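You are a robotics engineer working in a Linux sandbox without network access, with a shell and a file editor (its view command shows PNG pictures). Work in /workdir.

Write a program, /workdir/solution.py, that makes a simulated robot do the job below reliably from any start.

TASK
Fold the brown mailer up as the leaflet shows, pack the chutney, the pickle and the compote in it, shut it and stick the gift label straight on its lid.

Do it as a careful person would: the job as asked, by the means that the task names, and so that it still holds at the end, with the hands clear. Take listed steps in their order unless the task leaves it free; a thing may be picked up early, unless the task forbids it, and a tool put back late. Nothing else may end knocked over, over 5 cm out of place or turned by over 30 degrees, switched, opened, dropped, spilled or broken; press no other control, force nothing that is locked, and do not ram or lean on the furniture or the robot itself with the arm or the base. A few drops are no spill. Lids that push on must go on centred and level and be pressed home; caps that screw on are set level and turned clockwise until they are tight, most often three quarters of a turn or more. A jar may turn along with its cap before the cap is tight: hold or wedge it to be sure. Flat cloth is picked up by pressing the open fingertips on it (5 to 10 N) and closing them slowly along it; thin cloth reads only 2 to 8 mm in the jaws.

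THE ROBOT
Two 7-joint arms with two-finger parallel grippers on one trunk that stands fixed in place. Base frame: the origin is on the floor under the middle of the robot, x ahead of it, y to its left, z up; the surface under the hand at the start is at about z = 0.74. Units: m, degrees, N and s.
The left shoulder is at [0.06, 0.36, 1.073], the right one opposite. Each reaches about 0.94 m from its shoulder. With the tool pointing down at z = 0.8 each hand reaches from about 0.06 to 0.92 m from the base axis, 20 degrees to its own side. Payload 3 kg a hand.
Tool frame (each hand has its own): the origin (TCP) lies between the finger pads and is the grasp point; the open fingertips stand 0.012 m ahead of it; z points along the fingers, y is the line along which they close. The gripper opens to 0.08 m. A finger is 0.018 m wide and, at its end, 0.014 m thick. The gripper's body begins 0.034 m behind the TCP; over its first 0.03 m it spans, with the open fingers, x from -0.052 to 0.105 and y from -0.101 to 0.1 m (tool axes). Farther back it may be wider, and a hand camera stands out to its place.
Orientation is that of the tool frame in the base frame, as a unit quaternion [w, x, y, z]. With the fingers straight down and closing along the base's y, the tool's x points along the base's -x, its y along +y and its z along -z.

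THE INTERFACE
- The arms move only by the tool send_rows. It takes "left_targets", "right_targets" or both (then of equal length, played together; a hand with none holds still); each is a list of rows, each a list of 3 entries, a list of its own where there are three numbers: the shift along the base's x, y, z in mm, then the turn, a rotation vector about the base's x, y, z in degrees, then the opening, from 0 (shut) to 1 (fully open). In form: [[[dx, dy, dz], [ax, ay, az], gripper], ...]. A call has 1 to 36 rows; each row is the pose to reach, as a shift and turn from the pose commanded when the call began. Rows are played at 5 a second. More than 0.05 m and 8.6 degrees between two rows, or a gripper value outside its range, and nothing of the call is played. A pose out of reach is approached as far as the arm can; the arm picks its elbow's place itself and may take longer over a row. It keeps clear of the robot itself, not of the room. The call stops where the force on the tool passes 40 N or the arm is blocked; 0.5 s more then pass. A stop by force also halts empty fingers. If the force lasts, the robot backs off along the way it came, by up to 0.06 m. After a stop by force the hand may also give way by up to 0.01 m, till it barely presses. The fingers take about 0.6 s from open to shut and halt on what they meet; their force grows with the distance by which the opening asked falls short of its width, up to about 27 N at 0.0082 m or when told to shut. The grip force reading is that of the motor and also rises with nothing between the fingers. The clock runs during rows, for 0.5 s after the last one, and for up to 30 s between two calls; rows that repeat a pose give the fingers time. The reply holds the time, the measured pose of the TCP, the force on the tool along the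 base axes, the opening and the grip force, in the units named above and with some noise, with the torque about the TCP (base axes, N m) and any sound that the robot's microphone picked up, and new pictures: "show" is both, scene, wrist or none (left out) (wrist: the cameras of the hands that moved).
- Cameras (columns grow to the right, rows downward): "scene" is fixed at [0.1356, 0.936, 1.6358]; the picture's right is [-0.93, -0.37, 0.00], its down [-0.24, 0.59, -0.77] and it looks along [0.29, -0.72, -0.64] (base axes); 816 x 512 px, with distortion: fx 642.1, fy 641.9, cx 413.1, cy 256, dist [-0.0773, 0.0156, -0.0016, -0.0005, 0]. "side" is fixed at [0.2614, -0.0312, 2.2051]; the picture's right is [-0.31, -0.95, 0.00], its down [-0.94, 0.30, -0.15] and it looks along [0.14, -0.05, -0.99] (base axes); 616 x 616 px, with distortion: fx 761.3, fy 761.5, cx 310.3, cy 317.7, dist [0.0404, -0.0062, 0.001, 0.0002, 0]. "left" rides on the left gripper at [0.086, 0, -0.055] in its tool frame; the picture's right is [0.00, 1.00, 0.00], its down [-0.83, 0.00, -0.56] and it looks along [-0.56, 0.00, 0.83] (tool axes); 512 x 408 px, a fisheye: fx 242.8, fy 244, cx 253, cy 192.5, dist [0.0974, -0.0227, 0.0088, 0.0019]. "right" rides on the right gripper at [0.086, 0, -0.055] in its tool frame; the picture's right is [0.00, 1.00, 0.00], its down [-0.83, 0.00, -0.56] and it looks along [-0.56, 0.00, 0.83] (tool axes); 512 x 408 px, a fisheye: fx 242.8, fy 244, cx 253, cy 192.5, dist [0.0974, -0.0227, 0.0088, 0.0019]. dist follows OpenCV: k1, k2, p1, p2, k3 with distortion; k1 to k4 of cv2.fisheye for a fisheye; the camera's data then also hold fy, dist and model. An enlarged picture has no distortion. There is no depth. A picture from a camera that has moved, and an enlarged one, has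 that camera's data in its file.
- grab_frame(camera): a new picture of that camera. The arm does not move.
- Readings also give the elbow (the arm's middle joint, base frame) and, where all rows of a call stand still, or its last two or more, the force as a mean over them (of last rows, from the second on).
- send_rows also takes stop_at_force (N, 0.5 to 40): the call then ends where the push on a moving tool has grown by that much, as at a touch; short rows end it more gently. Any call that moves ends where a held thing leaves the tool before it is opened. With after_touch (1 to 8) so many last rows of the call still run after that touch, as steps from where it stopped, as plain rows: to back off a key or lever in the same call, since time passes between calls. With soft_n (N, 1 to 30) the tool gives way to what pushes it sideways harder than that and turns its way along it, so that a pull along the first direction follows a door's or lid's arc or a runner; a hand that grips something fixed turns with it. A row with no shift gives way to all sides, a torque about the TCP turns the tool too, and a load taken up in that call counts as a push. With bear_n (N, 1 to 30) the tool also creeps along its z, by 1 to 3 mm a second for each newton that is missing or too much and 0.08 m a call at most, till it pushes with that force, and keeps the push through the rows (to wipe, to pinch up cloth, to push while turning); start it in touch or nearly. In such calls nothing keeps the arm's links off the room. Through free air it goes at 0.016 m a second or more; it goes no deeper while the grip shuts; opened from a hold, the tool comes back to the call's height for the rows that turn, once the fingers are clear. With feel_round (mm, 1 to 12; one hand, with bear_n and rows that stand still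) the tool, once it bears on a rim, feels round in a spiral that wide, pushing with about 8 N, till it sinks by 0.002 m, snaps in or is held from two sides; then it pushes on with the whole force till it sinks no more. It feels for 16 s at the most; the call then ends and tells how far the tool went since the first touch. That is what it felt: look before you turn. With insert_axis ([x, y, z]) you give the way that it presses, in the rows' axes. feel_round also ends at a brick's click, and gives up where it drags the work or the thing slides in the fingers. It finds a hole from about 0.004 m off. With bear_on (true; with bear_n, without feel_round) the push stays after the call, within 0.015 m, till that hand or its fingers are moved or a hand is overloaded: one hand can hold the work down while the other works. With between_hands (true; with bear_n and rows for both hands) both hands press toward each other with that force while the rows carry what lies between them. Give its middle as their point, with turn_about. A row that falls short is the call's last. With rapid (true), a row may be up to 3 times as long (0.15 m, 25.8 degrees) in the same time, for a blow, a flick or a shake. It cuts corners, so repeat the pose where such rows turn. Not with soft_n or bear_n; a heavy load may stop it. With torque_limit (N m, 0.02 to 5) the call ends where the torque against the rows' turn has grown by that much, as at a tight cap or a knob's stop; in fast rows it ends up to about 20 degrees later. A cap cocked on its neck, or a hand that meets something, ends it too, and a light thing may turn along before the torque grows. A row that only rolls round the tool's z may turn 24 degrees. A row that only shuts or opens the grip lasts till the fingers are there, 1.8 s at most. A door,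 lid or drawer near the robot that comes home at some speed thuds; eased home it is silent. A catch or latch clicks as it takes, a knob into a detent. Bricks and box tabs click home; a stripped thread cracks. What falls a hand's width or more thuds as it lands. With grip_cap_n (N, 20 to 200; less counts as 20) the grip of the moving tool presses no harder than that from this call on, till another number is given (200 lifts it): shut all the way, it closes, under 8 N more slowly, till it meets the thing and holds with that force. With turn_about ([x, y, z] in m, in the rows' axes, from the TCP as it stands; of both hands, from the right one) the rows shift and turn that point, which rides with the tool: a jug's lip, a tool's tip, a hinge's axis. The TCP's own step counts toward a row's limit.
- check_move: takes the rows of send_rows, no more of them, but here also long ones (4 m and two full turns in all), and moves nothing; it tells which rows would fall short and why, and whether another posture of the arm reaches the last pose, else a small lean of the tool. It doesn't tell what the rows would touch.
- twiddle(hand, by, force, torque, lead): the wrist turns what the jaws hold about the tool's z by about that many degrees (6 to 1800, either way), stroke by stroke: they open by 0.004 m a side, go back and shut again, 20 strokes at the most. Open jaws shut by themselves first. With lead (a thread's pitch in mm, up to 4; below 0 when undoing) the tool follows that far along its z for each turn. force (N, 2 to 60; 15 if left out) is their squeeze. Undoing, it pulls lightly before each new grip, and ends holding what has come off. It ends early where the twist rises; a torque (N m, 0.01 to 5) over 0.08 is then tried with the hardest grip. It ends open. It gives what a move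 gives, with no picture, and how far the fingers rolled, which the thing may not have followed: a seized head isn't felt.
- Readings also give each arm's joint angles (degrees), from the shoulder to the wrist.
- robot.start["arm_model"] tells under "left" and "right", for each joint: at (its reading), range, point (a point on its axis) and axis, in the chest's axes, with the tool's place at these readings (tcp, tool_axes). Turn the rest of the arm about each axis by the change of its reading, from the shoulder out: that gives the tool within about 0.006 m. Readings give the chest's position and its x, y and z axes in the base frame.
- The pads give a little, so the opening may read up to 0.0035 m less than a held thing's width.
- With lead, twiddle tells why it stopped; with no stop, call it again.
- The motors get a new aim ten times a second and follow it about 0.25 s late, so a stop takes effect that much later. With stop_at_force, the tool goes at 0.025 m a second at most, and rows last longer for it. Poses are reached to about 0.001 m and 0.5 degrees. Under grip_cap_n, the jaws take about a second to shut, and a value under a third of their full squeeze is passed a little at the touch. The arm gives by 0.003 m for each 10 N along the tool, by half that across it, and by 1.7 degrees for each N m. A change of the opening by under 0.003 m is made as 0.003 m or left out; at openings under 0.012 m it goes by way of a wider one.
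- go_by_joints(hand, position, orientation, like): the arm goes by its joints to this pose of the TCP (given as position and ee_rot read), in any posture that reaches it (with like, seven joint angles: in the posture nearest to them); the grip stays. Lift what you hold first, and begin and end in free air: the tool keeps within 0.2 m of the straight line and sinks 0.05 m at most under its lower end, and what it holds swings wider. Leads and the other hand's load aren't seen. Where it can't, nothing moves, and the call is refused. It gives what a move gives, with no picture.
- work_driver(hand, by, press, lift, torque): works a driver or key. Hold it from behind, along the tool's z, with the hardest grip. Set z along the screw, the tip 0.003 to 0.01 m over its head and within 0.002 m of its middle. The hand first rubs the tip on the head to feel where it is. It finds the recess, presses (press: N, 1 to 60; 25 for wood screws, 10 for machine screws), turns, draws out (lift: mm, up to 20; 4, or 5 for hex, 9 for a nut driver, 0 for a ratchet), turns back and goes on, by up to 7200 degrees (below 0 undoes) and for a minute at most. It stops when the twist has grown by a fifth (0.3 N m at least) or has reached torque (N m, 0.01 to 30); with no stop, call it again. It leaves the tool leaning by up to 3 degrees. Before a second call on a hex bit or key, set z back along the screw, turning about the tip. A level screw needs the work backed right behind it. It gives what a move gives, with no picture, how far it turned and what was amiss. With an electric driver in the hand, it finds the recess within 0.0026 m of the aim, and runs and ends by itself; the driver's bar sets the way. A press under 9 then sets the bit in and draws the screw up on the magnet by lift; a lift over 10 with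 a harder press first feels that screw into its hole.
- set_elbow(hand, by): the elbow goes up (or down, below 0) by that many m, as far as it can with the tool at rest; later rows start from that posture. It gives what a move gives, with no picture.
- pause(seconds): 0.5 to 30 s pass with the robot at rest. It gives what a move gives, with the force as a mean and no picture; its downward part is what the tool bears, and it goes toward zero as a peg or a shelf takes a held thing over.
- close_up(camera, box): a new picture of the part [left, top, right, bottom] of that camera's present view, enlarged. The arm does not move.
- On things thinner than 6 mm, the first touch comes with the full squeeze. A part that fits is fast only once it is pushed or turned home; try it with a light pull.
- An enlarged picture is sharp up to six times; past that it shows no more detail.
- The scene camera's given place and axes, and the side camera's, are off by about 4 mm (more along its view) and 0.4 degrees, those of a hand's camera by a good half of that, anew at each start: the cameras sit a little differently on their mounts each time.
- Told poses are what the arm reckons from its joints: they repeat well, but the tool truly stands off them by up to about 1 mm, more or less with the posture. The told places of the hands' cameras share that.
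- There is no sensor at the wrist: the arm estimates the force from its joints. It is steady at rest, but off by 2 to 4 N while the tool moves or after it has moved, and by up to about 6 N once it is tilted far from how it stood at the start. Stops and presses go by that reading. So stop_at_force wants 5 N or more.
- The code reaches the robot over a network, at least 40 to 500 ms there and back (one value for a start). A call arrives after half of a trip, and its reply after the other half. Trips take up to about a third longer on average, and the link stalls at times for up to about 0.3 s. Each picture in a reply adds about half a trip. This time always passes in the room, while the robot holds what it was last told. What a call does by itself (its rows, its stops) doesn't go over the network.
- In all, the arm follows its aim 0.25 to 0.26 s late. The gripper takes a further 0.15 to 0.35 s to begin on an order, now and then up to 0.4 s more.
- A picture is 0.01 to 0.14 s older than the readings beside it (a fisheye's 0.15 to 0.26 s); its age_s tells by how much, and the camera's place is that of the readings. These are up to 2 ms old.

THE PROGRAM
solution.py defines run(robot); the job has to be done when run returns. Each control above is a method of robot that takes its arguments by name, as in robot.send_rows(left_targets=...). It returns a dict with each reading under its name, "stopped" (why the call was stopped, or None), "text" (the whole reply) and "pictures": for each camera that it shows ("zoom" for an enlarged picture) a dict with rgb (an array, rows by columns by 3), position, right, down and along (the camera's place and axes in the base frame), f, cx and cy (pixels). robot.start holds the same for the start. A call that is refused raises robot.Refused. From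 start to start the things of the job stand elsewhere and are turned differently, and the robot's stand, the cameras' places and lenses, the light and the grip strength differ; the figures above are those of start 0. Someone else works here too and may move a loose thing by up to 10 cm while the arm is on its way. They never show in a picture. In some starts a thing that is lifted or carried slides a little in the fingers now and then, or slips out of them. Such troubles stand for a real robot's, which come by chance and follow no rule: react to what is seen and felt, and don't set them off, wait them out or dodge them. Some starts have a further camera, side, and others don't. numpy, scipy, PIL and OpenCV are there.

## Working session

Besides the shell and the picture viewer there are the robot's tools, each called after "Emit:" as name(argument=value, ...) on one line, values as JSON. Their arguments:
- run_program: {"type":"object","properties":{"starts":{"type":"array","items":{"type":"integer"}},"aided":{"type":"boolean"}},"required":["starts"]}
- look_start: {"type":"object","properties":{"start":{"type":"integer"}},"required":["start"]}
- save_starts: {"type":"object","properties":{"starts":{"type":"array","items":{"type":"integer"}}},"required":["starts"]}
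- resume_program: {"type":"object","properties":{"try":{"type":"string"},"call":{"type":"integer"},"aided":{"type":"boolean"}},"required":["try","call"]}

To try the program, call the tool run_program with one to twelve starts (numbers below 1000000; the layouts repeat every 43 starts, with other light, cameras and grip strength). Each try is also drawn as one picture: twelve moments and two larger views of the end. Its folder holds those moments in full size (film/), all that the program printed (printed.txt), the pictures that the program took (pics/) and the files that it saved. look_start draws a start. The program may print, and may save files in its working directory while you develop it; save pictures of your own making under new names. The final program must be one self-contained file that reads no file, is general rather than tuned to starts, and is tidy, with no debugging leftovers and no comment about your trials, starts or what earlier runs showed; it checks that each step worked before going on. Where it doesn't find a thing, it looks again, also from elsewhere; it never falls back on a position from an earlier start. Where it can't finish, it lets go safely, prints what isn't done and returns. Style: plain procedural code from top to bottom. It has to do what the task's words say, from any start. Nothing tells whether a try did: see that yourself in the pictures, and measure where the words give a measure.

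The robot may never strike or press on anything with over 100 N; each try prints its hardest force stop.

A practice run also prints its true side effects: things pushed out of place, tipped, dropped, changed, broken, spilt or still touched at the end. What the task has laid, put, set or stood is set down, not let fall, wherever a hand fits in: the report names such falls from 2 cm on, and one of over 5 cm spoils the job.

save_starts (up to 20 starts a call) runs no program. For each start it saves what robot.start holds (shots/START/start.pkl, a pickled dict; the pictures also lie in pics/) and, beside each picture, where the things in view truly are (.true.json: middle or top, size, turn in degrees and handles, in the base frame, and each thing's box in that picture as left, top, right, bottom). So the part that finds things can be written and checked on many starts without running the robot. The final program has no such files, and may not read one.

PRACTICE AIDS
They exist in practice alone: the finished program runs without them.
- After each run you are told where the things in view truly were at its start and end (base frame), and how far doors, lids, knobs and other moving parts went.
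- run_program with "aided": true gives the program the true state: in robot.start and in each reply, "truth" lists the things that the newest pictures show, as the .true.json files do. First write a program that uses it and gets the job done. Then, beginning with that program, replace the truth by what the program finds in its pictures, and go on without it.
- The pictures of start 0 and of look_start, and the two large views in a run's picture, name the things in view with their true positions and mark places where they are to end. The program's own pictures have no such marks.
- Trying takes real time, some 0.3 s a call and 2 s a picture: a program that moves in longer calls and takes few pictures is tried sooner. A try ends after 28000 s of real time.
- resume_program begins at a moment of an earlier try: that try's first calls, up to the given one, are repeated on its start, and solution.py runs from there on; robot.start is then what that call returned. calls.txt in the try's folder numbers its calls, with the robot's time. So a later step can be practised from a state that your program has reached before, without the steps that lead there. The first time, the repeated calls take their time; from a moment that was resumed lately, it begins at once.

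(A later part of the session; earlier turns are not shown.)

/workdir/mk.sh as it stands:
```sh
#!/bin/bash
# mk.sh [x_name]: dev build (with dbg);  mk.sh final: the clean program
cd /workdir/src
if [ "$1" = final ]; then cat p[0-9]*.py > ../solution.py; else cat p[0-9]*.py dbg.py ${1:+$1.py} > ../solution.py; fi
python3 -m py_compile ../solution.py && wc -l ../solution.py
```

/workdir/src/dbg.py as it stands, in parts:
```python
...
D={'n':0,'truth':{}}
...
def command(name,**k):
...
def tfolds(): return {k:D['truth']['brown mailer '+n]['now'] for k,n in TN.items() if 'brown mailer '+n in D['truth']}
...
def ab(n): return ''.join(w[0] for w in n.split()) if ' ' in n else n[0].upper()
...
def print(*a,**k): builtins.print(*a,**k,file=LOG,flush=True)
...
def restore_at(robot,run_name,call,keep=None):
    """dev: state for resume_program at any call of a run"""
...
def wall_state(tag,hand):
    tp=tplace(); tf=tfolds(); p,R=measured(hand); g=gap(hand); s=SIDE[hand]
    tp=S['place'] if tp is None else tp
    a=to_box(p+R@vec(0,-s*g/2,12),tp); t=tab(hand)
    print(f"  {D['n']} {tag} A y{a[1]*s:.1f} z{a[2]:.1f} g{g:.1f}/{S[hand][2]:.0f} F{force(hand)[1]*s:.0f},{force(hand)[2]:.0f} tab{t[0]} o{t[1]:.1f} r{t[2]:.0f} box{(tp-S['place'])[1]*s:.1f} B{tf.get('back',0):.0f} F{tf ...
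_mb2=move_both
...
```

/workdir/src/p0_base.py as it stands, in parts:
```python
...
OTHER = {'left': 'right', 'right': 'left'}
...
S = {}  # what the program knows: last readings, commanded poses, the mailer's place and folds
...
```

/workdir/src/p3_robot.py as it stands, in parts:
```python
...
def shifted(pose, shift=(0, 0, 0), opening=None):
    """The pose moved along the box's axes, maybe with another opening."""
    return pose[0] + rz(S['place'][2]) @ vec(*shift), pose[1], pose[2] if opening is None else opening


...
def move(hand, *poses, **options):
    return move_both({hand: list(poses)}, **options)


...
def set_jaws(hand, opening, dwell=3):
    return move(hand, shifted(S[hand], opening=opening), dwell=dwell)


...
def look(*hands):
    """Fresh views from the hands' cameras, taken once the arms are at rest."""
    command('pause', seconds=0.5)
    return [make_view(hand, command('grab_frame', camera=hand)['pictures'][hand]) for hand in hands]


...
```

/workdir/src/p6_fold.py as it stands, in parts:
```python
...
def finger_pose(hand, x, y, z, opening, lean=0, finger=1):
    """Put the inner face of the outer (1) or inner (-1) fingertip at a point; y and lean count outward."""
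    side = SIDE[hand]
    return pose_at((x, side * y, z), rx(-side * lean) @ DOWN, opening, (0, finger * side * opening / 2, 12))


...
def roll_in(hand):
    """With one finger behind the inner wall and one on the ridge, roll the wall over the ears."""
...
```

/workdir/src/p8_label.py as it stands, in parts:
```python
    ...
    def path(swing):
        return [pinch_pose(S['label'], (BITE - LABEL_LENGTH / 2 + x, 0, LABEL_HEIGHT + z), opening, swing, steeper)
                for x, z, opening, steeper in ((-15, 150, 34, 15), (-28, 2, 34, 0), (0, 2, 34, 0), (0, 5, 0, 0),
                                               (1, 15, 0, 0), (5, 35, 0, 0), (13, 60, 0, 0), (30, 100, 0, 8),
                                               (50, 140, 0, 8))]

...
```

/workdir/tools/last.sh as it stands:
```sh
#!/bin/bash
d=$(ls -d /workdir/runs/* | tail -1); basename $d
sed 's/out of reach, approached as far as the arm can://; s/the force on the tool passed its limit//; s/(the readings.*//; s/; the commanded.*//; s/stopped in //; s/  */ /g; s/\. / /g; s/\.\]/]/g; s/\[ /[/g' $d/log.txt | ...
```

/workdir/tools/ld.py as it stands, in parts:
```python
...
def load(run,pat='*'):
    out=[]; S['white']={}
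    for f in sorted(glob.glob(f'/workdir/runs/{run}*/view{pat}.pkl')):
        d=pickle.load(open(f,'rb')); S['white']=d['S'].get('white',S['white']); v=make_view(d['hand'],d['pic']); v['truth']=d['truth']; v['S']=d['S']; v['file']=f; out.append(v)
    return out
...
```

```bash
cd /workdir; tools/last.sh 120; cat counter.txt
```

```text
093_start5
[256 499s] roll_in left True | [0 0.2 -0.1] lbe=93/90 lo=37/90 lr=0/11 li=55/140 rbe=93/96 ri=24 rw=0/-3 | F [2 -2 3] [-
 256 A y81.3 z33.9 g28.6/28 F-2,3 tab[73.6 16.3] o90.4 r11 box-0.2 B0 F0 H20
 257 A y92.1 z33.2 g17.0/14 F-1,1 tab[87.8 8.7] o90.4 r35 box0.0 B0 F0 H20
 258 A y70.2 z34.1 g60.5/60 F-1,2 tab[64 23.9] o87.7 r23 box0.0 B0 F0 H20
 259 A y94.5 z28.3 g46.1/46 F10,24 tab[93.7 4.4] o90.4 r66 box0.0 B0 F0 H20
 260 A y98.8 z28.0 g36.4/36 F10,31 tab[100.4 3.7] o90.2 r68 box0.0 B0 F0 H20
 261 A y99.6 z27.8 g32.8/32 F6,31 tab[102 3.5] o90.0 r70 box0.0 B0 F0 H20
 262 A y99.6 z28.1 g29.1/28 F2,30 tab[102.1 3.5] o90.0 r70 box0.5 B0 F0 H20
 263 A y100.0 z28.0 g25.7/24 F-1,29 tab[102.1 3.5] o90.0 r70 box0.5 B0 F0 H20
 264 A y99.9 z28.0 g22.3/20 F-5,28 tab[102.1 3.5] o90.0 r70 box1.0 B0 F0 H20
 265 A y99.7 z28.0 g19.2/16 F-8,29 tab[102.2 3.5] o90.0 r70 box1.5 B0 F0 H19
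 266 A y99.2 z28.1 g21.8/20 F-4,28 tab[100.8 3.6] o89.9 r69 box1.5 B0 F0 H19
 267 A y98.4 z28.0 g25.3/24 F-5,27 tab[99.1 3.7] o89.8 r70 box1.5 B0 F0 H20
 268 A y88.6 z32.5 g44.5/44 F-1,-1 tab[83.3 8.2] o89.1 r56 box1.5 B0 F0 H20
 269 A y80.5 z33.0 g60.5/60 F-0,-1 tab[72.6 13.8] o88.2 r52 box1.5 B0 F0 H20
 270 A y92.1 z28.5 g45.7/46 F13,23 tab[90.1 4.8] o90.3 r67 box1.5 B0 F0 H20
 STOP 271 row 7 (left hand): at 40 N 
 272 A y94.2 z28.7 g36.0/36 F1,4 tab[93.3 4.7] o90.3 r64 box1.5 B0 F0 H23
 STOP 273 row 8 (left hand): at 40 N 
 274 A y95.9 z28.7 g32.1/32 F1,4 tab[94.7 4.6] o89.7 r65 box1.8 B0 F0 H24
 275 A y96.4 z27.9 g29.2/28 F3,32 tab[95.7 3.8] o89.6 r71 box1.8 B0 F0 H24
 276 A y97.5 z28.0 g25.8/24 F1,32 tab[97.3 3.7] o89.8 r70 box1.8 B0 F0 H24
 277 A y99.2 z28.3 g21.4/20 F-1,32 tab[100.4 3.6] o89.9 r70 box1.8 B0 F0 H23
 278 A y100.1 z27.9 g18.2/16 F-3,31 tab[102.1 3.5] o90.0 r70 box1.8 B0 F0 H24
 SOUND 279 heard: click, click
 279 A y100.3 z25.8 g19.7/20 F-2,26 tab[102.2 1.2] o89.7 r90 box1.8 B0 F0 H24
 280 A y89.0 z31.9 g43.9/44 F1,-1 tab[101 1.4] o89.6 r89 box1.8 B0 F0 H24
 281 A y89.5 z110.9 g43.9/44 F1,-0 tab[101 1.4] o89.6 r89 box1.8 B0 F0 H24
[281 561s] latch left True | [-0 -1.8 -0.2] lbe=93/90 lo=37/90 lr=0/89 li=55/91 rbe=93/91 rfe=91/88 ri=24 rw=0/-3 | F [1
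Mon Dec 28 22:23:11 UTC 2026
1
```

```bash
cd /workdir; cat > /tmp/a.py <<'E'
import glob,pickle,re,os
for d in sorted(glob.glob('/workdir/runs/07[2-9]*')+glob.glob('/workdir/runs/090*')):
    if not os.path.exists(d+'/log.txt'): continue
    L=open(d+'/log.txt').read()
    ls=re.findall(r'\[(\d+) \d+s\] latch (\w+) (\w+)',L)
    if not ls or not os.path.exists(d+'/stage3.pkl'): continue
    out=[]
    for n,h,ok in ls[:5]:
        fb={}
        for f in sorted(glob.glob(d+'/view*.pkl')):
            k=int(f[-8:-5])
            if int(n)-45<k<int(n)-5:
                t=pickle.load(open(f,'rb'))['truth']
                for w in('front','back'):
                    x=t.get(f'brown mailer {w} wall')
                    if x: fb[w[0]]=x['now']
        out.append(f"{h[0]}{ok[0]}{fb}".replace("'",""))
    print(os.path.basename(d),*out)
E
python3 /tmp/a.py; python3 - <<'E'
import sys; sys.path.insert(0,'/workdir/tools')
import json,glob
T={}
for f in glob.glob('/workdir/shots/5/**/*.true.json',recursive=True):
    t=json.load(open(f)); t=t['things'] if isinstance(t,dict) else t
    for x in t: T[x['name']]=x
for n,x in T.items():
    if 'mailer' in n and ('left' in n or 'wall' in n or n=='brown mailer'): print(n,x.get('size'))
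E
```

```text
072_start12 lF{b: 91.9, f: 90.6} lF{f: 89.7, b: 89.2} rT{f: 87.1, b: 86.3}
072_start16 lT{b: 92.0, f: 90.8} rT{f: 89.7, b: 89.6}
072_start20 lF{b: 92.0, f: 88.5} lF{f: 87.7, b: 88.0}
072_start31 lT{b: 91.7, f: 90.4} rT{f: 89.2, b: 89.0}
076_start2 lT{f: 91.4, b: 92.0} rF{f: 89.4, b: 89.8} rT{f: 89.3, b: 89.5}
076_start20 lT{f: 89.8, b: 92.0} rT{f: 89.2, b: 89.2}
076_start31 lT{b: 92.0, f: 90.5} rT{f: 89.2, b: 89.6}
076_start41 lT{f: 90.5, b: 92.0} rF{f: 89.5, b: 89.7} rT{f: 89.4, b: 89.6}
076_start6 lT{f: 89.9, b: 92.0} rF{f: 89.5, b: 89.5} rT{f: 89.4, b: 89.3}
090_start22 lT{b: 91.8, f: 90.5} rT{f: 86.3, b: 86.2}
090_start33 lF{f: 90.5, b: 92.0} lF{f: 88.1, b: 89.8} lT{f: 81.5, b: 87.7} rT{f: 86.3, b: 86.2}
090_start37 lT{f: 86.8, b: 92.0} rT{f: 87.0, b: 87.8}
090_start41 lF{b: 92.0, f: 89.0} lF{f: 88.7, b: 91.8} lF{f: 87.1, b: 91.0} lT{f: 87.1, b: 90.8} rF{f: 87.7, b: 88.9}
090_start5 lF{b: 91.2, f: 89.0}
brown mailer [0.216, 0.133, 0.003]
brown mailer left inner wall None
brown mailer left wall top None
brown mailer right outer wall None
brown mailer back wall None
brown mailer right wall top None
brown mailer left outer wall None
brown mailer right inner wall None
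```

```bash
cd /workdir; grep -n "def project" -A14 src/p2_vision.py; cat > src/x_latch.py <<'E'
def focus(hand):
    v=look(OTHER[hand])[0]
    for box in ([0,0,512,408],[60,0,452,200],[60,0,452,140],[60,100,452,260],[60,150,452,300]):
        command('close_up',camera=OTHER[hand],box=box)
        tf=tfolds(); print(box,len(D['truth']),[ab(k) for k in tf])
        if all(k in tf for k in ('front','back',hand+' outer',hand+' ridge',hand+' inner')): return
def run(robot):
    restore_at(robot,'090_start5',251,'right'); S['folds'].update({'left outer':37,'left inner':55})
    roll_in('left'); focus('left'); D['wall']='left'; wall_state('','left')
    hand='left'
    def astride(y, z, opening):
        return finger_pose(hand, 0, y, z, opening, finger=0)
    S['clicks'] = 0
    move(hand, astride(99, 34, 22), astride(100, 34, 18), astride(101, 34, 14), speed=15, dwell=3)
    y=116
    set_jaws(hand, 60, 2)
    move(hand, astride(y + 8, 33, 60), astride(y + 8, 28, 60), astride(y + 4, 24, 54), astride(y, 21, 46), speed=25)
    for k,opening in enumerate((36, 32, 28, 28, 28, 28, 28)):
        if k>2: move('right',shifted(S['right'],(0,0,1.5)),speed=10)
        move(hand, astride(y, 24, S[hand][2]), *[astride(y, 24, opening)] * 3, astride(y, 18, opening), speed=15, dwell=1)
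        if S['clicks'] > 1: break
E
sed -i "s/B{tf.get('back',0):.0f} F{tf.get('front',0):.0f}/B{tf.get('back',0):.1f} F{tf.get('front',0):.1f}/; s/o{t\[1\]:.1f} r{t\[2\]:.0f}/o{t[1]:.1f} r{t[2]:.1f}/" src/dbg.py; ./mk.sh x_latch
```

```text
1664 ../solution.py
```

Emit:
resume_program(try="090_start5", call=251, aided=true)

```text
start 5: the program ran to its end; ended at 529 s after 22 calls; force stops 0; side effects: jam box right front ear is still touched; jam box right back ear is still touched; jam box left inner is still touched; jam box left roll is still touched; picture: runs/094_start5/film.png
truly, at the start (base frame, m): brown mailer middle [0.416, -0.031, 0.741], turned -98.0 degrees; chutney middle [0.6, 0.178, 0.762], turned -58.0 degrees; brown mailer inside top [0.419, -0.032, 0.743], turned -98.0 degrees; pickle middle [0.714, 0.156, 0.762], turned 87.0 degrees; compote middle [0.379, 0.396, 0.762], turned -85.0 degrees; gift label middle [0.602, -0.409, 0.815], turned -122.0 degrees; brown mailer left inner wall middle [0.444, 0.185, 0.741], turned to 0.0 degrees (shut 90.0, open 0.0); brown mailer right back ear middle [0.497, -0.178, 0.741], turned to 0.0 degrees (shut 90.0, open 0.0); brown mailer left wall top middle [0.439, 0.148, 0.741], turned to 0.0 degrees (shut 90.0, open 0.0); brown mailer right outer wall middle [0.397, -0.173, 0.741], turned to 0.0 degrees (shut 90.0, open 0.0); brown mailer back wall middle [0.516, -0.044, 0.741], turned to -0.0 degrees (shut 90.0, open 0.0); brown mailer right lid wing middle [0.599, -0.179, 0.741], turned to 0.0 degrees (shut 90.0, open 0.0); brown mailer right wall top middle [0.392, -0.21, 0.741], turned to 0.0 degrees (shut 90.0, open 0.0); brown mailer left outer wall middle [0.434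, 0.111, 0.741], turned to 0.0 degrees (shut 90.0, open 0.0); brown mailer lid middle [0.614, -0.057, 0.741], turned to -0.0 degrees (shut 90.0, open 0.0); brown mailer right inner wall middle [0.387, -0.247, 0.741], turned to 0.0 degrees (shut 90.0, open 0.0)
truly, at the end (base frame, m): brown mailer middle [0.455, 0.066, 0.741], turned -87.0 degrees; chutney middle [0.535, 0.46, 0.762], turned -58.0 degrees; brown mailer inside top [0.459, 0.067, 0.743], turned -87.0 degrees; pickle middle [0.624, 0.491, 0.762], turned 103.0 degrees; compote middle [0.608, 0.401, 0.762], turned -84.0 degrees; gift label middle [0.602, -0.409, 0.815], turned -122.0 degrees; brown mailer left outer wall middle [0.45, 0.175, 0.776], turned to 89.9 degrees (shut 90.0, open 0.0); brown mailer left inner wall middle [0.45, 0.168, 0.777], turned to 91.5 degrees (shut 90.0, open 0.0); brown mailer left wall top middle [0.45, 0.171, 0.811], turned to 88.9 degrees (shut 90.0, open 0.0); brown mailer left back ear middle [0.486, 0.173, 0.774], turned to 89.6 degrees (shut 90.0, open 0.0); brown mailer left front ear middle [0.413, 0.17, 0.775], turned to 89.6 degrees (shut 90.0, open 0.0); brown mailer right back ear middle [0.496, -0.035, 0.774], turned to 93.7 degrees (shut 90.0, open 0.0); brown mailer right front ear middle [0.423, -0.04, 0.775], turned to 90.7 degrees (shut 90.0, open 0.0); brown mailer right outer wall middle [0.462, -0.076, 0.742], turned to 0.4 degrees (shut 90.0, open 0.0); brown mailer right lid wing middle [0.527, -0.053, 0.877], turned to -2.9 degrees (shut 90.0, open 0.0); brown mailer right wall top middle [0.464, -0.114, 0.742], turned to 0.5 degrees (shut 90.0, open 0.0)
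truly, parts that move: brown mailer left inner wall turns from 90 (shut) to 0 (open) degrees: 0 at the start, 0 to 139.9 on the way, 91.5 at the end; brown mailer right back ear turns from 90 (shut) to 0 (open) degrees: 0 at the start, 0 to 96 on the way, 93.7 at the end; brown mailer left wall top turns from 90 (shut) to 0 (open) degrees: 0 at the start, -0.3 to 88.9 on the way, 88.9 at the end; brown mailer right outer wall turns from 90 (shut) to 0 (open) degrees: 0 at the start, 0 to 0.4 on the way, 0.4 at the end; brown mailer back wall turns from 90 (shut) to 0 (open) degrees: -0 at the start, -0 to 91.3 on the way, 91.3 at the end; brown mailer right lid wing turns from 90 (shut) to 0 (open) degrees: 0 at the start, -3.4 to 0 on the way, -2.9 at the end; brown mailer right wall top turns from 90 (shut) to 0 (open) degrees: 0 at the start, 0 to 0.5 on the way, 0.5 at the end; brown mailer left outer wall turns from 90 (shut) to 0 (open) degrees: 0 at the start, 0 to 90.4 on the way, 89.9 at the end
```

```bash
cd /workdir; tools/last.sh 150
```

```text
094_start5
[256 499s] roll_in left True | [-0.1 0.7 -0.3] lbe=93/90 lo=37/90 lr=0/14 li=55/139 rbe=93/96 ri=24 rw=0/-3 | F [-0 -0 7] [-0 1 20] sw [16, 42]
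[0, 0, 512, 408] 16 ['lbe', 'lfe', 'lo', 'lr', 'li', 'rbe', 'rfe', 'ro', 'rr', 'rw']
[60, 0, 452, 200] 16 ['lbe', 'lfe', 'lo', 'lr', 'li', 'rbe', 'rfe', 'ro', 'rr', 'rw']
[60, 0, 452, 140] 16 ['lbe', 'lfe', 'lo', 'lr', 'li', 'rbe', 'rfe', 'ro', 'rr', 'rw']
[60, 100, 452, 260] 16 ['lbe', 'lfe', 'lo', 'lr', 'li', 'rbe', 'rfe', 'ro', 'rr', 'rw']
[60, 150, 452, 300] 16 ['lbe', 'lfe', 'lo', 'lr', 'li', 'rbe', 'rfe', 'ro', 'rr', 'rw']
 263 A y81.6 z33.5 g29.6/28 F-2,2 tab[74.5 15.7] o90.4 r12.2 box-0.7 B0.0 F0.0 H20
 264 A y92.2 z33.7 g17.2/14 F-2,-1 tab[87.7 8.7] o90.4 r35.1 box-0.5 B0.0 F0.0 H20
 265 A y70.9 z34.3 g59.8/60 F0,-1 tab[64.5 23.6] o87.8 r22.3 box-0.5 B0.0 F0.0 H20
 266 A y94.0 z28.4 g46.4/46 F8,25 tab[93 4.5] o90.4 r65.8 box-0.2 B0.0 F0.0 H20
 267 A y98.9 z28.1 g36.6/36 F9,31 tab[100.4 3.7] o90.2 r68.0 box-0.2 B0.0 F0.0 H20
 268 A y99.9 z27.8 g32.1/32 F5,31 tab[102.1 3.6] o90.0 r69.7 box-0.2 B0.0 F0.0 H19
 269 A y100.1 z28.0 g29.4/28 F3,30 tab[102.1 3.5] o90.0 r69.8 box-0.2 B0.0 F0.0 H19
 270 A y100.0 z28.0 g29.4/28 F3,30 tab[102.1 3.5] o90.0 r70.1 box-0.2 B0.0 F0.0 H16
 271 A y100.1 z28.0 g29.2/28 F3,30 tab[102.2 3.5] o90.0 r70.0 box-0.2 B0.0 F0.0 H16
 272 A y100.1 z27.9 g29.2/28 F-3,18 tab[102.2 3.5] o90.0 r70.3 box-0.2 B0.0 F0.0 H13
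 SOUND 273 heard: click, click
 273 A y100.1 z26.0 g28.6/28 F-2,24 tab[102.2 1.3] o89.9 r88.9 box-0.2 B0.0 F0.0 H11
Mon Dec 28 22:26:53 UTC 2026
```

```bash
cd /workdir
grep -h "STOP" runs/090*/log.txt | sed 's/STOP [0-9]*//; s/row [0-9]*//; s/at [0-9]* N//' | sort | uniq -c; grep -n "latch\|roll_in\|STOP\|observe" runs/090_start35/log.txt | sed -n '/roll_in/,$p' | cut -c1-210 | head -20; grep -n "def scan_fold" -A16 src/p2_vision.py
```

```text
      1    stopped in  (left hand): the force on the tool changed by as much as was asked; the commanded p
     19    stopped in  (left hand): the force on the tool passed its limit  (the readings are from 
     10    stopped in  (left hand): the held thing left the tool; the commanded pose is now the measured o
      5    stopped in  (right hand): the force on the tool passed its limit  (the readings are from
64:[264 466s] roll_in left False | [-2.3 -0.3 -0.7] lbe=93/90 lo=37/90 lr=0/9 li=55/140 ri=25 rw=0/-3 | F [ 2. -1. -0.] [-2. -5. 25.] sw [-19, 39]
66:[267 470s] observe ['left'] left outer 150 0.98 | [-0.7  0.  -0.3] lr=34 li=76 lw=0/-3 ri=25 rw=0/-3 | F [ 0. -0.  1.] [-1. -2. 25.] sw [17, 39]
76:    observe(['right'])
80:  File "solution.py", line 584, in observe
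119:def scan_fold(views, name):
120-    """The angle of one fold at which the model covers most card and least background."""
121-    def cover(angle):
122-        return sum((model_mask(view, S['place'], {**S['folds'], name: angle})[0] * view['kind']).sum()
123-                   for view in views) - 40 * abs(angle - S['folds'][name]) ** 0.5
124-
125-    return max(np.r_[S['folds'][name], 0:100:9], key=cover)
126-
127-
128-def plan_grid(centre, half, cell):
129-    """World points of a square grid on the table; rows run along x and columns along y."""
130-    steps = np.arange(-half, half + 1e-6, cell)
131-    x, y = np.meshgrid(centre[0] + steps, centre[1] + steps, indexing='ij')
132-    return np.stack([x, y, np.full_like(x, TABLE)], -1)
133-
134-
135-def search_mailer(views, reach, swing):
```

```bash
cd /workdir; grep -n "left the tool" -B2 -A3 runs/076_start20/log.txt runs/090_start25/log.txt | cut -c1-200 | sed 's/runs.//; s/log.txt//; s/the commanded.*//' | head -50; cat src/p4_place.py
```

```text
076_start20/-3-[28 29s] choose_workplace [415. 200.   0.] | [-0.6  0.2 -0.2]  | F [ 1. -2.  2.] [ 1. -1.  1.] sw [0, 0]
076_start20/-4-[35 43s] pick_jar compote 0 | [-0.6  0.2 -0.2]  | F [-1. -3. -4.] [-0. -1. -0.] sw [-3, 6] chut[-66. 307.  22.] pick[146. 283.  22.] comp[236. 349.  36.]
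076_start20/:5:  STOP 36 stopped in row 4 (left hand): the held thing left the tool; 
076_start20/-6-    mv 36 l[213.  399.1  89.8] g3.3 F[-1. -1. -2.] 
076_start20/-7-[46 58s] pick_jar compote 0 | [-0.6  0.2 -0.2]  | F [ 2.  1. -4.] [ 0. -0.  2.] sw [-2, 6] chut[-66. 307.  22.] pick[146. 283.  22.] comp[234. 356.  37.]
076_start20/-8-[50 65s] set_jar_down True | [-0.6  0.2 -0.2]  | F [ 0. -3.  2.] [-0. -0.  0.] sw [-3, 6] chut[-66. 307.  22.] pick[146. 283.  22.] comp[167. 500.  22.]
--
090_start25/-9-[49 58s] put_aside chutney True | [ 0.2 -0.9  0.4]  | F [ 2. -3.  1.] [1. 0. 0.] sw [-5, 4]
090_start25/-10-[55 66s] pick_jar pickle 0 | [ 0.3 -0.9  0.4]  | F [ 2. -3. -2.] [1. 1. 0.] sw [-6, 4] chut[-137.  431.   22.] pick[114. 316.  37.] comp[-42. 419.  22.]
090_start25/:11:  STOP 56 stopped in row 9 (left hand): the held thing left the tool; 
090_start25/-12-    mv 56 l[-72.4 502.9  90.4] g16.0 F[ 2. -2. -1.] 
090_start25/-13-[56 69s] put_aside pickle False | [ 0.2 -1.   0.4]  | F [ 2. -2. -1.] [ 1.  0. -0.] sw [-7, 4]
090_start25/-14-Traceback (most recent call last):
# ---------------------------------------------------------------- surveying the table

MAP_CENTRE, MAP_HALF, MAP_CELL = (600, 0), 850, 5
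SURVEY = ((430, 200, 15), (450, 350, 20), (570, 280, 0),  # x, y and tilt of the hands; the first three always
          (520, 170, 15), (500, 430, 15), (640, 380, 5), (640, 180, 10))


def agreed(sightings, count):
    """The `count` places that most sightings agree on, each seen at least twice."""
    places = []
    while sightings and len(places) < count:
        groups = [[other for other in sightings if np.linalg.norm(other[:2] - one[:2]) < 16] for one in sightings]
        group = max(groups[::-1], key=len)
        if len(group) < 2:
            break
        places.append(np.median(group, 0))
        sightings = [one for one in sightings if np.linalg.norm(one[:2] - places[-1][:2]) > 40]
    return places


def view_from(x, y, tilt):
    move_both({hand: [(vec(x, side * y, TABLE + 340), ry(tilt) @ DOWN, 80)] for hand, side in SIDE.items()},
              speed=220)
    return look(*HANDS)


def calibrate_cameras():
    """Look at the flat blank with the hands turned two ways, which shows how their cameras sit."""
    for _ in range(3):
        x, y, _ = S['place']
        views = []
        for height, yaw in ((280, 0), (280, 90), (140, 90), (140, 0)):
            move_both({hand: [(vec(max(x, 430), y + side * 165, TABLE + height), rz(-side * yaw) @ DOWN, 80)]
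                       for hand, side in SIDE.items()}, speed=220)
            views += look(*HANDS)
        S['place'] = search_mailer(views[-2:], 120, 45)
        S['place'], _, S['mount'], _, share = fit_mailer(views, {}, calibrate=True)
        if share > 0.85:
            return views
        S['mount'] = {hand: np.zeros(6) for hand in HANDS}
    raise RuntimeError('the mailer is not found')


def survey():
    """Find the mailer, the jars and the label, and map the free part of the table."""
    views = [make_view(hand, S['last']['pictures'][hand]) for hand in HANDS]
    views += [view for spot in SURVEY[:3] for view in view_from(*spot)]
    S['place'] = search_mailer(views, 320, 90)
    close_views = calibrate_cameras()
    for further in SURVEY[3:] + (None,):
        jars = agreed([jar for view in views for jar in find_jars(view)], 3)
        label = agreed([label for label in map(find_label, views) if label is not None], 1)
        if len(jars) == 3 and label:
            break
        if further is None:
            raise RuntimeError('a jar or the label is not found')
        views += view_from(*further)
    S['jars'] = dict(zip(('compote', 'chutney', 'pickle'), sorted(jars, key=lambda jar: jar[2])))
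    S['label'] = label[0]
    map_table(views + close_views)


def map_cells(points):
    """Column and row in the table's map."""
    return (points[..., 1::-1] - MAP_CENTRE[::-1] + MAP_HALF) / MAP_CELL


def map_table(views):
    """Maps of the distance to what stands fixed on the table, and of the distance from its edge."""
    grid = plan_grid(MAP_CENTRE, MAP_HALF, MAP_CELL)
    bare = np.zeros(grid.shape[:2], np.uint8)
    for view in views:
        places = pixels(view, grid)
        lit = sample(view['rgb'], places)[..., 2] > 0.25 * view['white'][2]
        bare |= (sample(view['table'].astype(np.float32), places) > 0.5) & lit & (places[..., 1] < 245)  # clear of the fingers
    patches = cv2.findContours(cv2.morphologyEx(bare, cv2.MORPH_OPEN, disc(8)), cv2.RETR_EXTERNAL,
                               cv2.CHAIN_APPROX_SIMPLE)[0]
    corners = np.vstack([patch for patch in patches if cv2.contourArea(patch) * MAP_CELL ** 2 > 200 ** 2])
    top = cv2.fillPoly(bare * 0, [cv2.convexHull(corners)], 1)
    blank = map_cells(to_world(MARK_POINT))
    loose = cv2.dilate(fill_panels(bare.shape, [blank]), disc(1))
    for jar in S['jars'].values():
        cv2.circle(loose, map_cells(jar).round().astype(int), 9, 1, -1)
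    fixed = cv2.morphologyEx(top & (1 - (bare | loose)), cv2.MORPH_OPEN, disc(4))
    feeder = to_world([(x, y, 0) for x, y in mirrored([(-57, 40), (-34, 60), (86, 60)])], S['label'])
    cv2.fillPoly(fixed, [map_cells(feeder).round().astype(np.int32)], 1)
    for name, region in (('clearance', 1 - fixed), ('inland', top)):
        S[name] = (cv2.distanceTransform(region, cv2.DIST_L2, 5)
                   - cv2.distanceTransform(1 - region, cv2.DIST_L2, 5)) * MAP_CELL


def shortfall(name, points, wanted):
    """By how much each row of world points fails to keep the wanted distance in this map."""
    return np.maximum(wanted - sample(S[name], map_cells(points)), 0).max(-1)


def rectangle(x_low, x_high, y_low, y_high):
    return [(x, y, 0) for x in np.linspace(x_low, x_high, 12) for y in np.linspace(y_low, y_high, 12)]


def placing_trouble(places):
    """How far the flat blank at these places comes too near an obstacle or hangs over the table's edge."""
    return (shortfall('clearance', np.array([to_world(MARK_POINT[::3], place) for place in places]), 20)
            + shortfall('inland', np.array([to_world(rectangle(-67, 67, -177, 177), place) for place in places]), 5))


def wrist_reach(hand, x, y, places):
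    """Level distance from the shoulder to a wrist at this point beside the mailer, for each of its places."""
    return from_shoulder(hand, [to_world((x, SIDE[hand] * y, 0), place) for place in places])


def choose_workplace():
    """A place square to the robot with room for both hands round the blank and for the jars on its left."""
    places = np.array([(x, y, 0) for x in range(380, 541, 5) for y in range(-100, 281, 10)], float)
    hands = rectangle(-140, 110, -400, 345) + rectangle(-200, 145, -260, 260) + rectangle(145, 250, 0, 220)
    trouble = (placing_trouble(places) + shortfall('clearance', np.array([to_world(hands, p) for p in places]), 15)
               + shortfall('inland', np.array([to_world([(200, 320, 0)], place) for place in places]), 45))
    cramped = sum(np.maximum(350 - wrist_reach(hand, -92, y, places), 0) ** 2 for hand in HANDS for y in (110, 230))
    stretched = np.maximum(wrist_reach('left', 296, 105, places) - 725, 0) ** 2
    return places[np.argmin(4 * trouble + cramped / 500 + stretched / 200 + (places[:, 1] / 80) ** 2)]


def plan_slide(goal):
    """Places by which the blank slides to the goal without brushing anything."""
    def route(via):
        return np.vstack([np.linspace(S['place'], via, 7), np.linspace(via, goal, 7)[1:]])

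    def cost(places):
        return placing_trouble(places).sum() + 0.1 * np.linalg.norm(np.diff(places, axis=0) * (1, 1, 3), axis=1).sum()

    return min((route((S['place'] + goal) / 2 + (x, y, (goal - S['place'])[2] * part))
                for x in (0, -30, 30, -60) for y in (0, -50, 50) for part in (0, -0.5, 0.5)), key=cost)


def strain(points):
    """By how much the left wrist above these points is too near its shoulder or too far from it."""
    return np.maximum(abs(from_shoulder('left', points) - 535) - 220, 0)


def in_the_way(points, route):
    """Whether jars at these points would hinder the blank on its route or the left hand, or be hard to reach."""
    x, y, _ = to_box(points, route[-1]).T
    swept = np.vstack([to_world(MARK_POINT[::4], place) for place in route])
    near = np.array([np.linalg.norm(swept - point, axis=1).min() < 55 for point in points])
    return near | (y < 385) & (x < 145) | (y < 295) | (strain(points) > 0)


def parking_spot(name, route):
    spots = to_world([(x, y, 0) for x in range(-40, 400, 15) for y in range(300, 560, 15)], route[-1])
    others = np.array([jar[:2] for other, jar in S['jars'].items() if other != name])
    crowding = np.maximum(90 - np.linalg.norm(spots[:, None, :2] - others, axis=2).min(1), 0)
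    trouble = (100 * in_the_way(spots, route) + crowding + shortfall('clearance', spots[:, None], 80)
               + shortfall('inland', spots[:, None], 55))
    return spots[np.argmin(10 * trouble + np.linalg.norm(spots - to_world((120, 330, 0), route[-1]), axis=1))]
```

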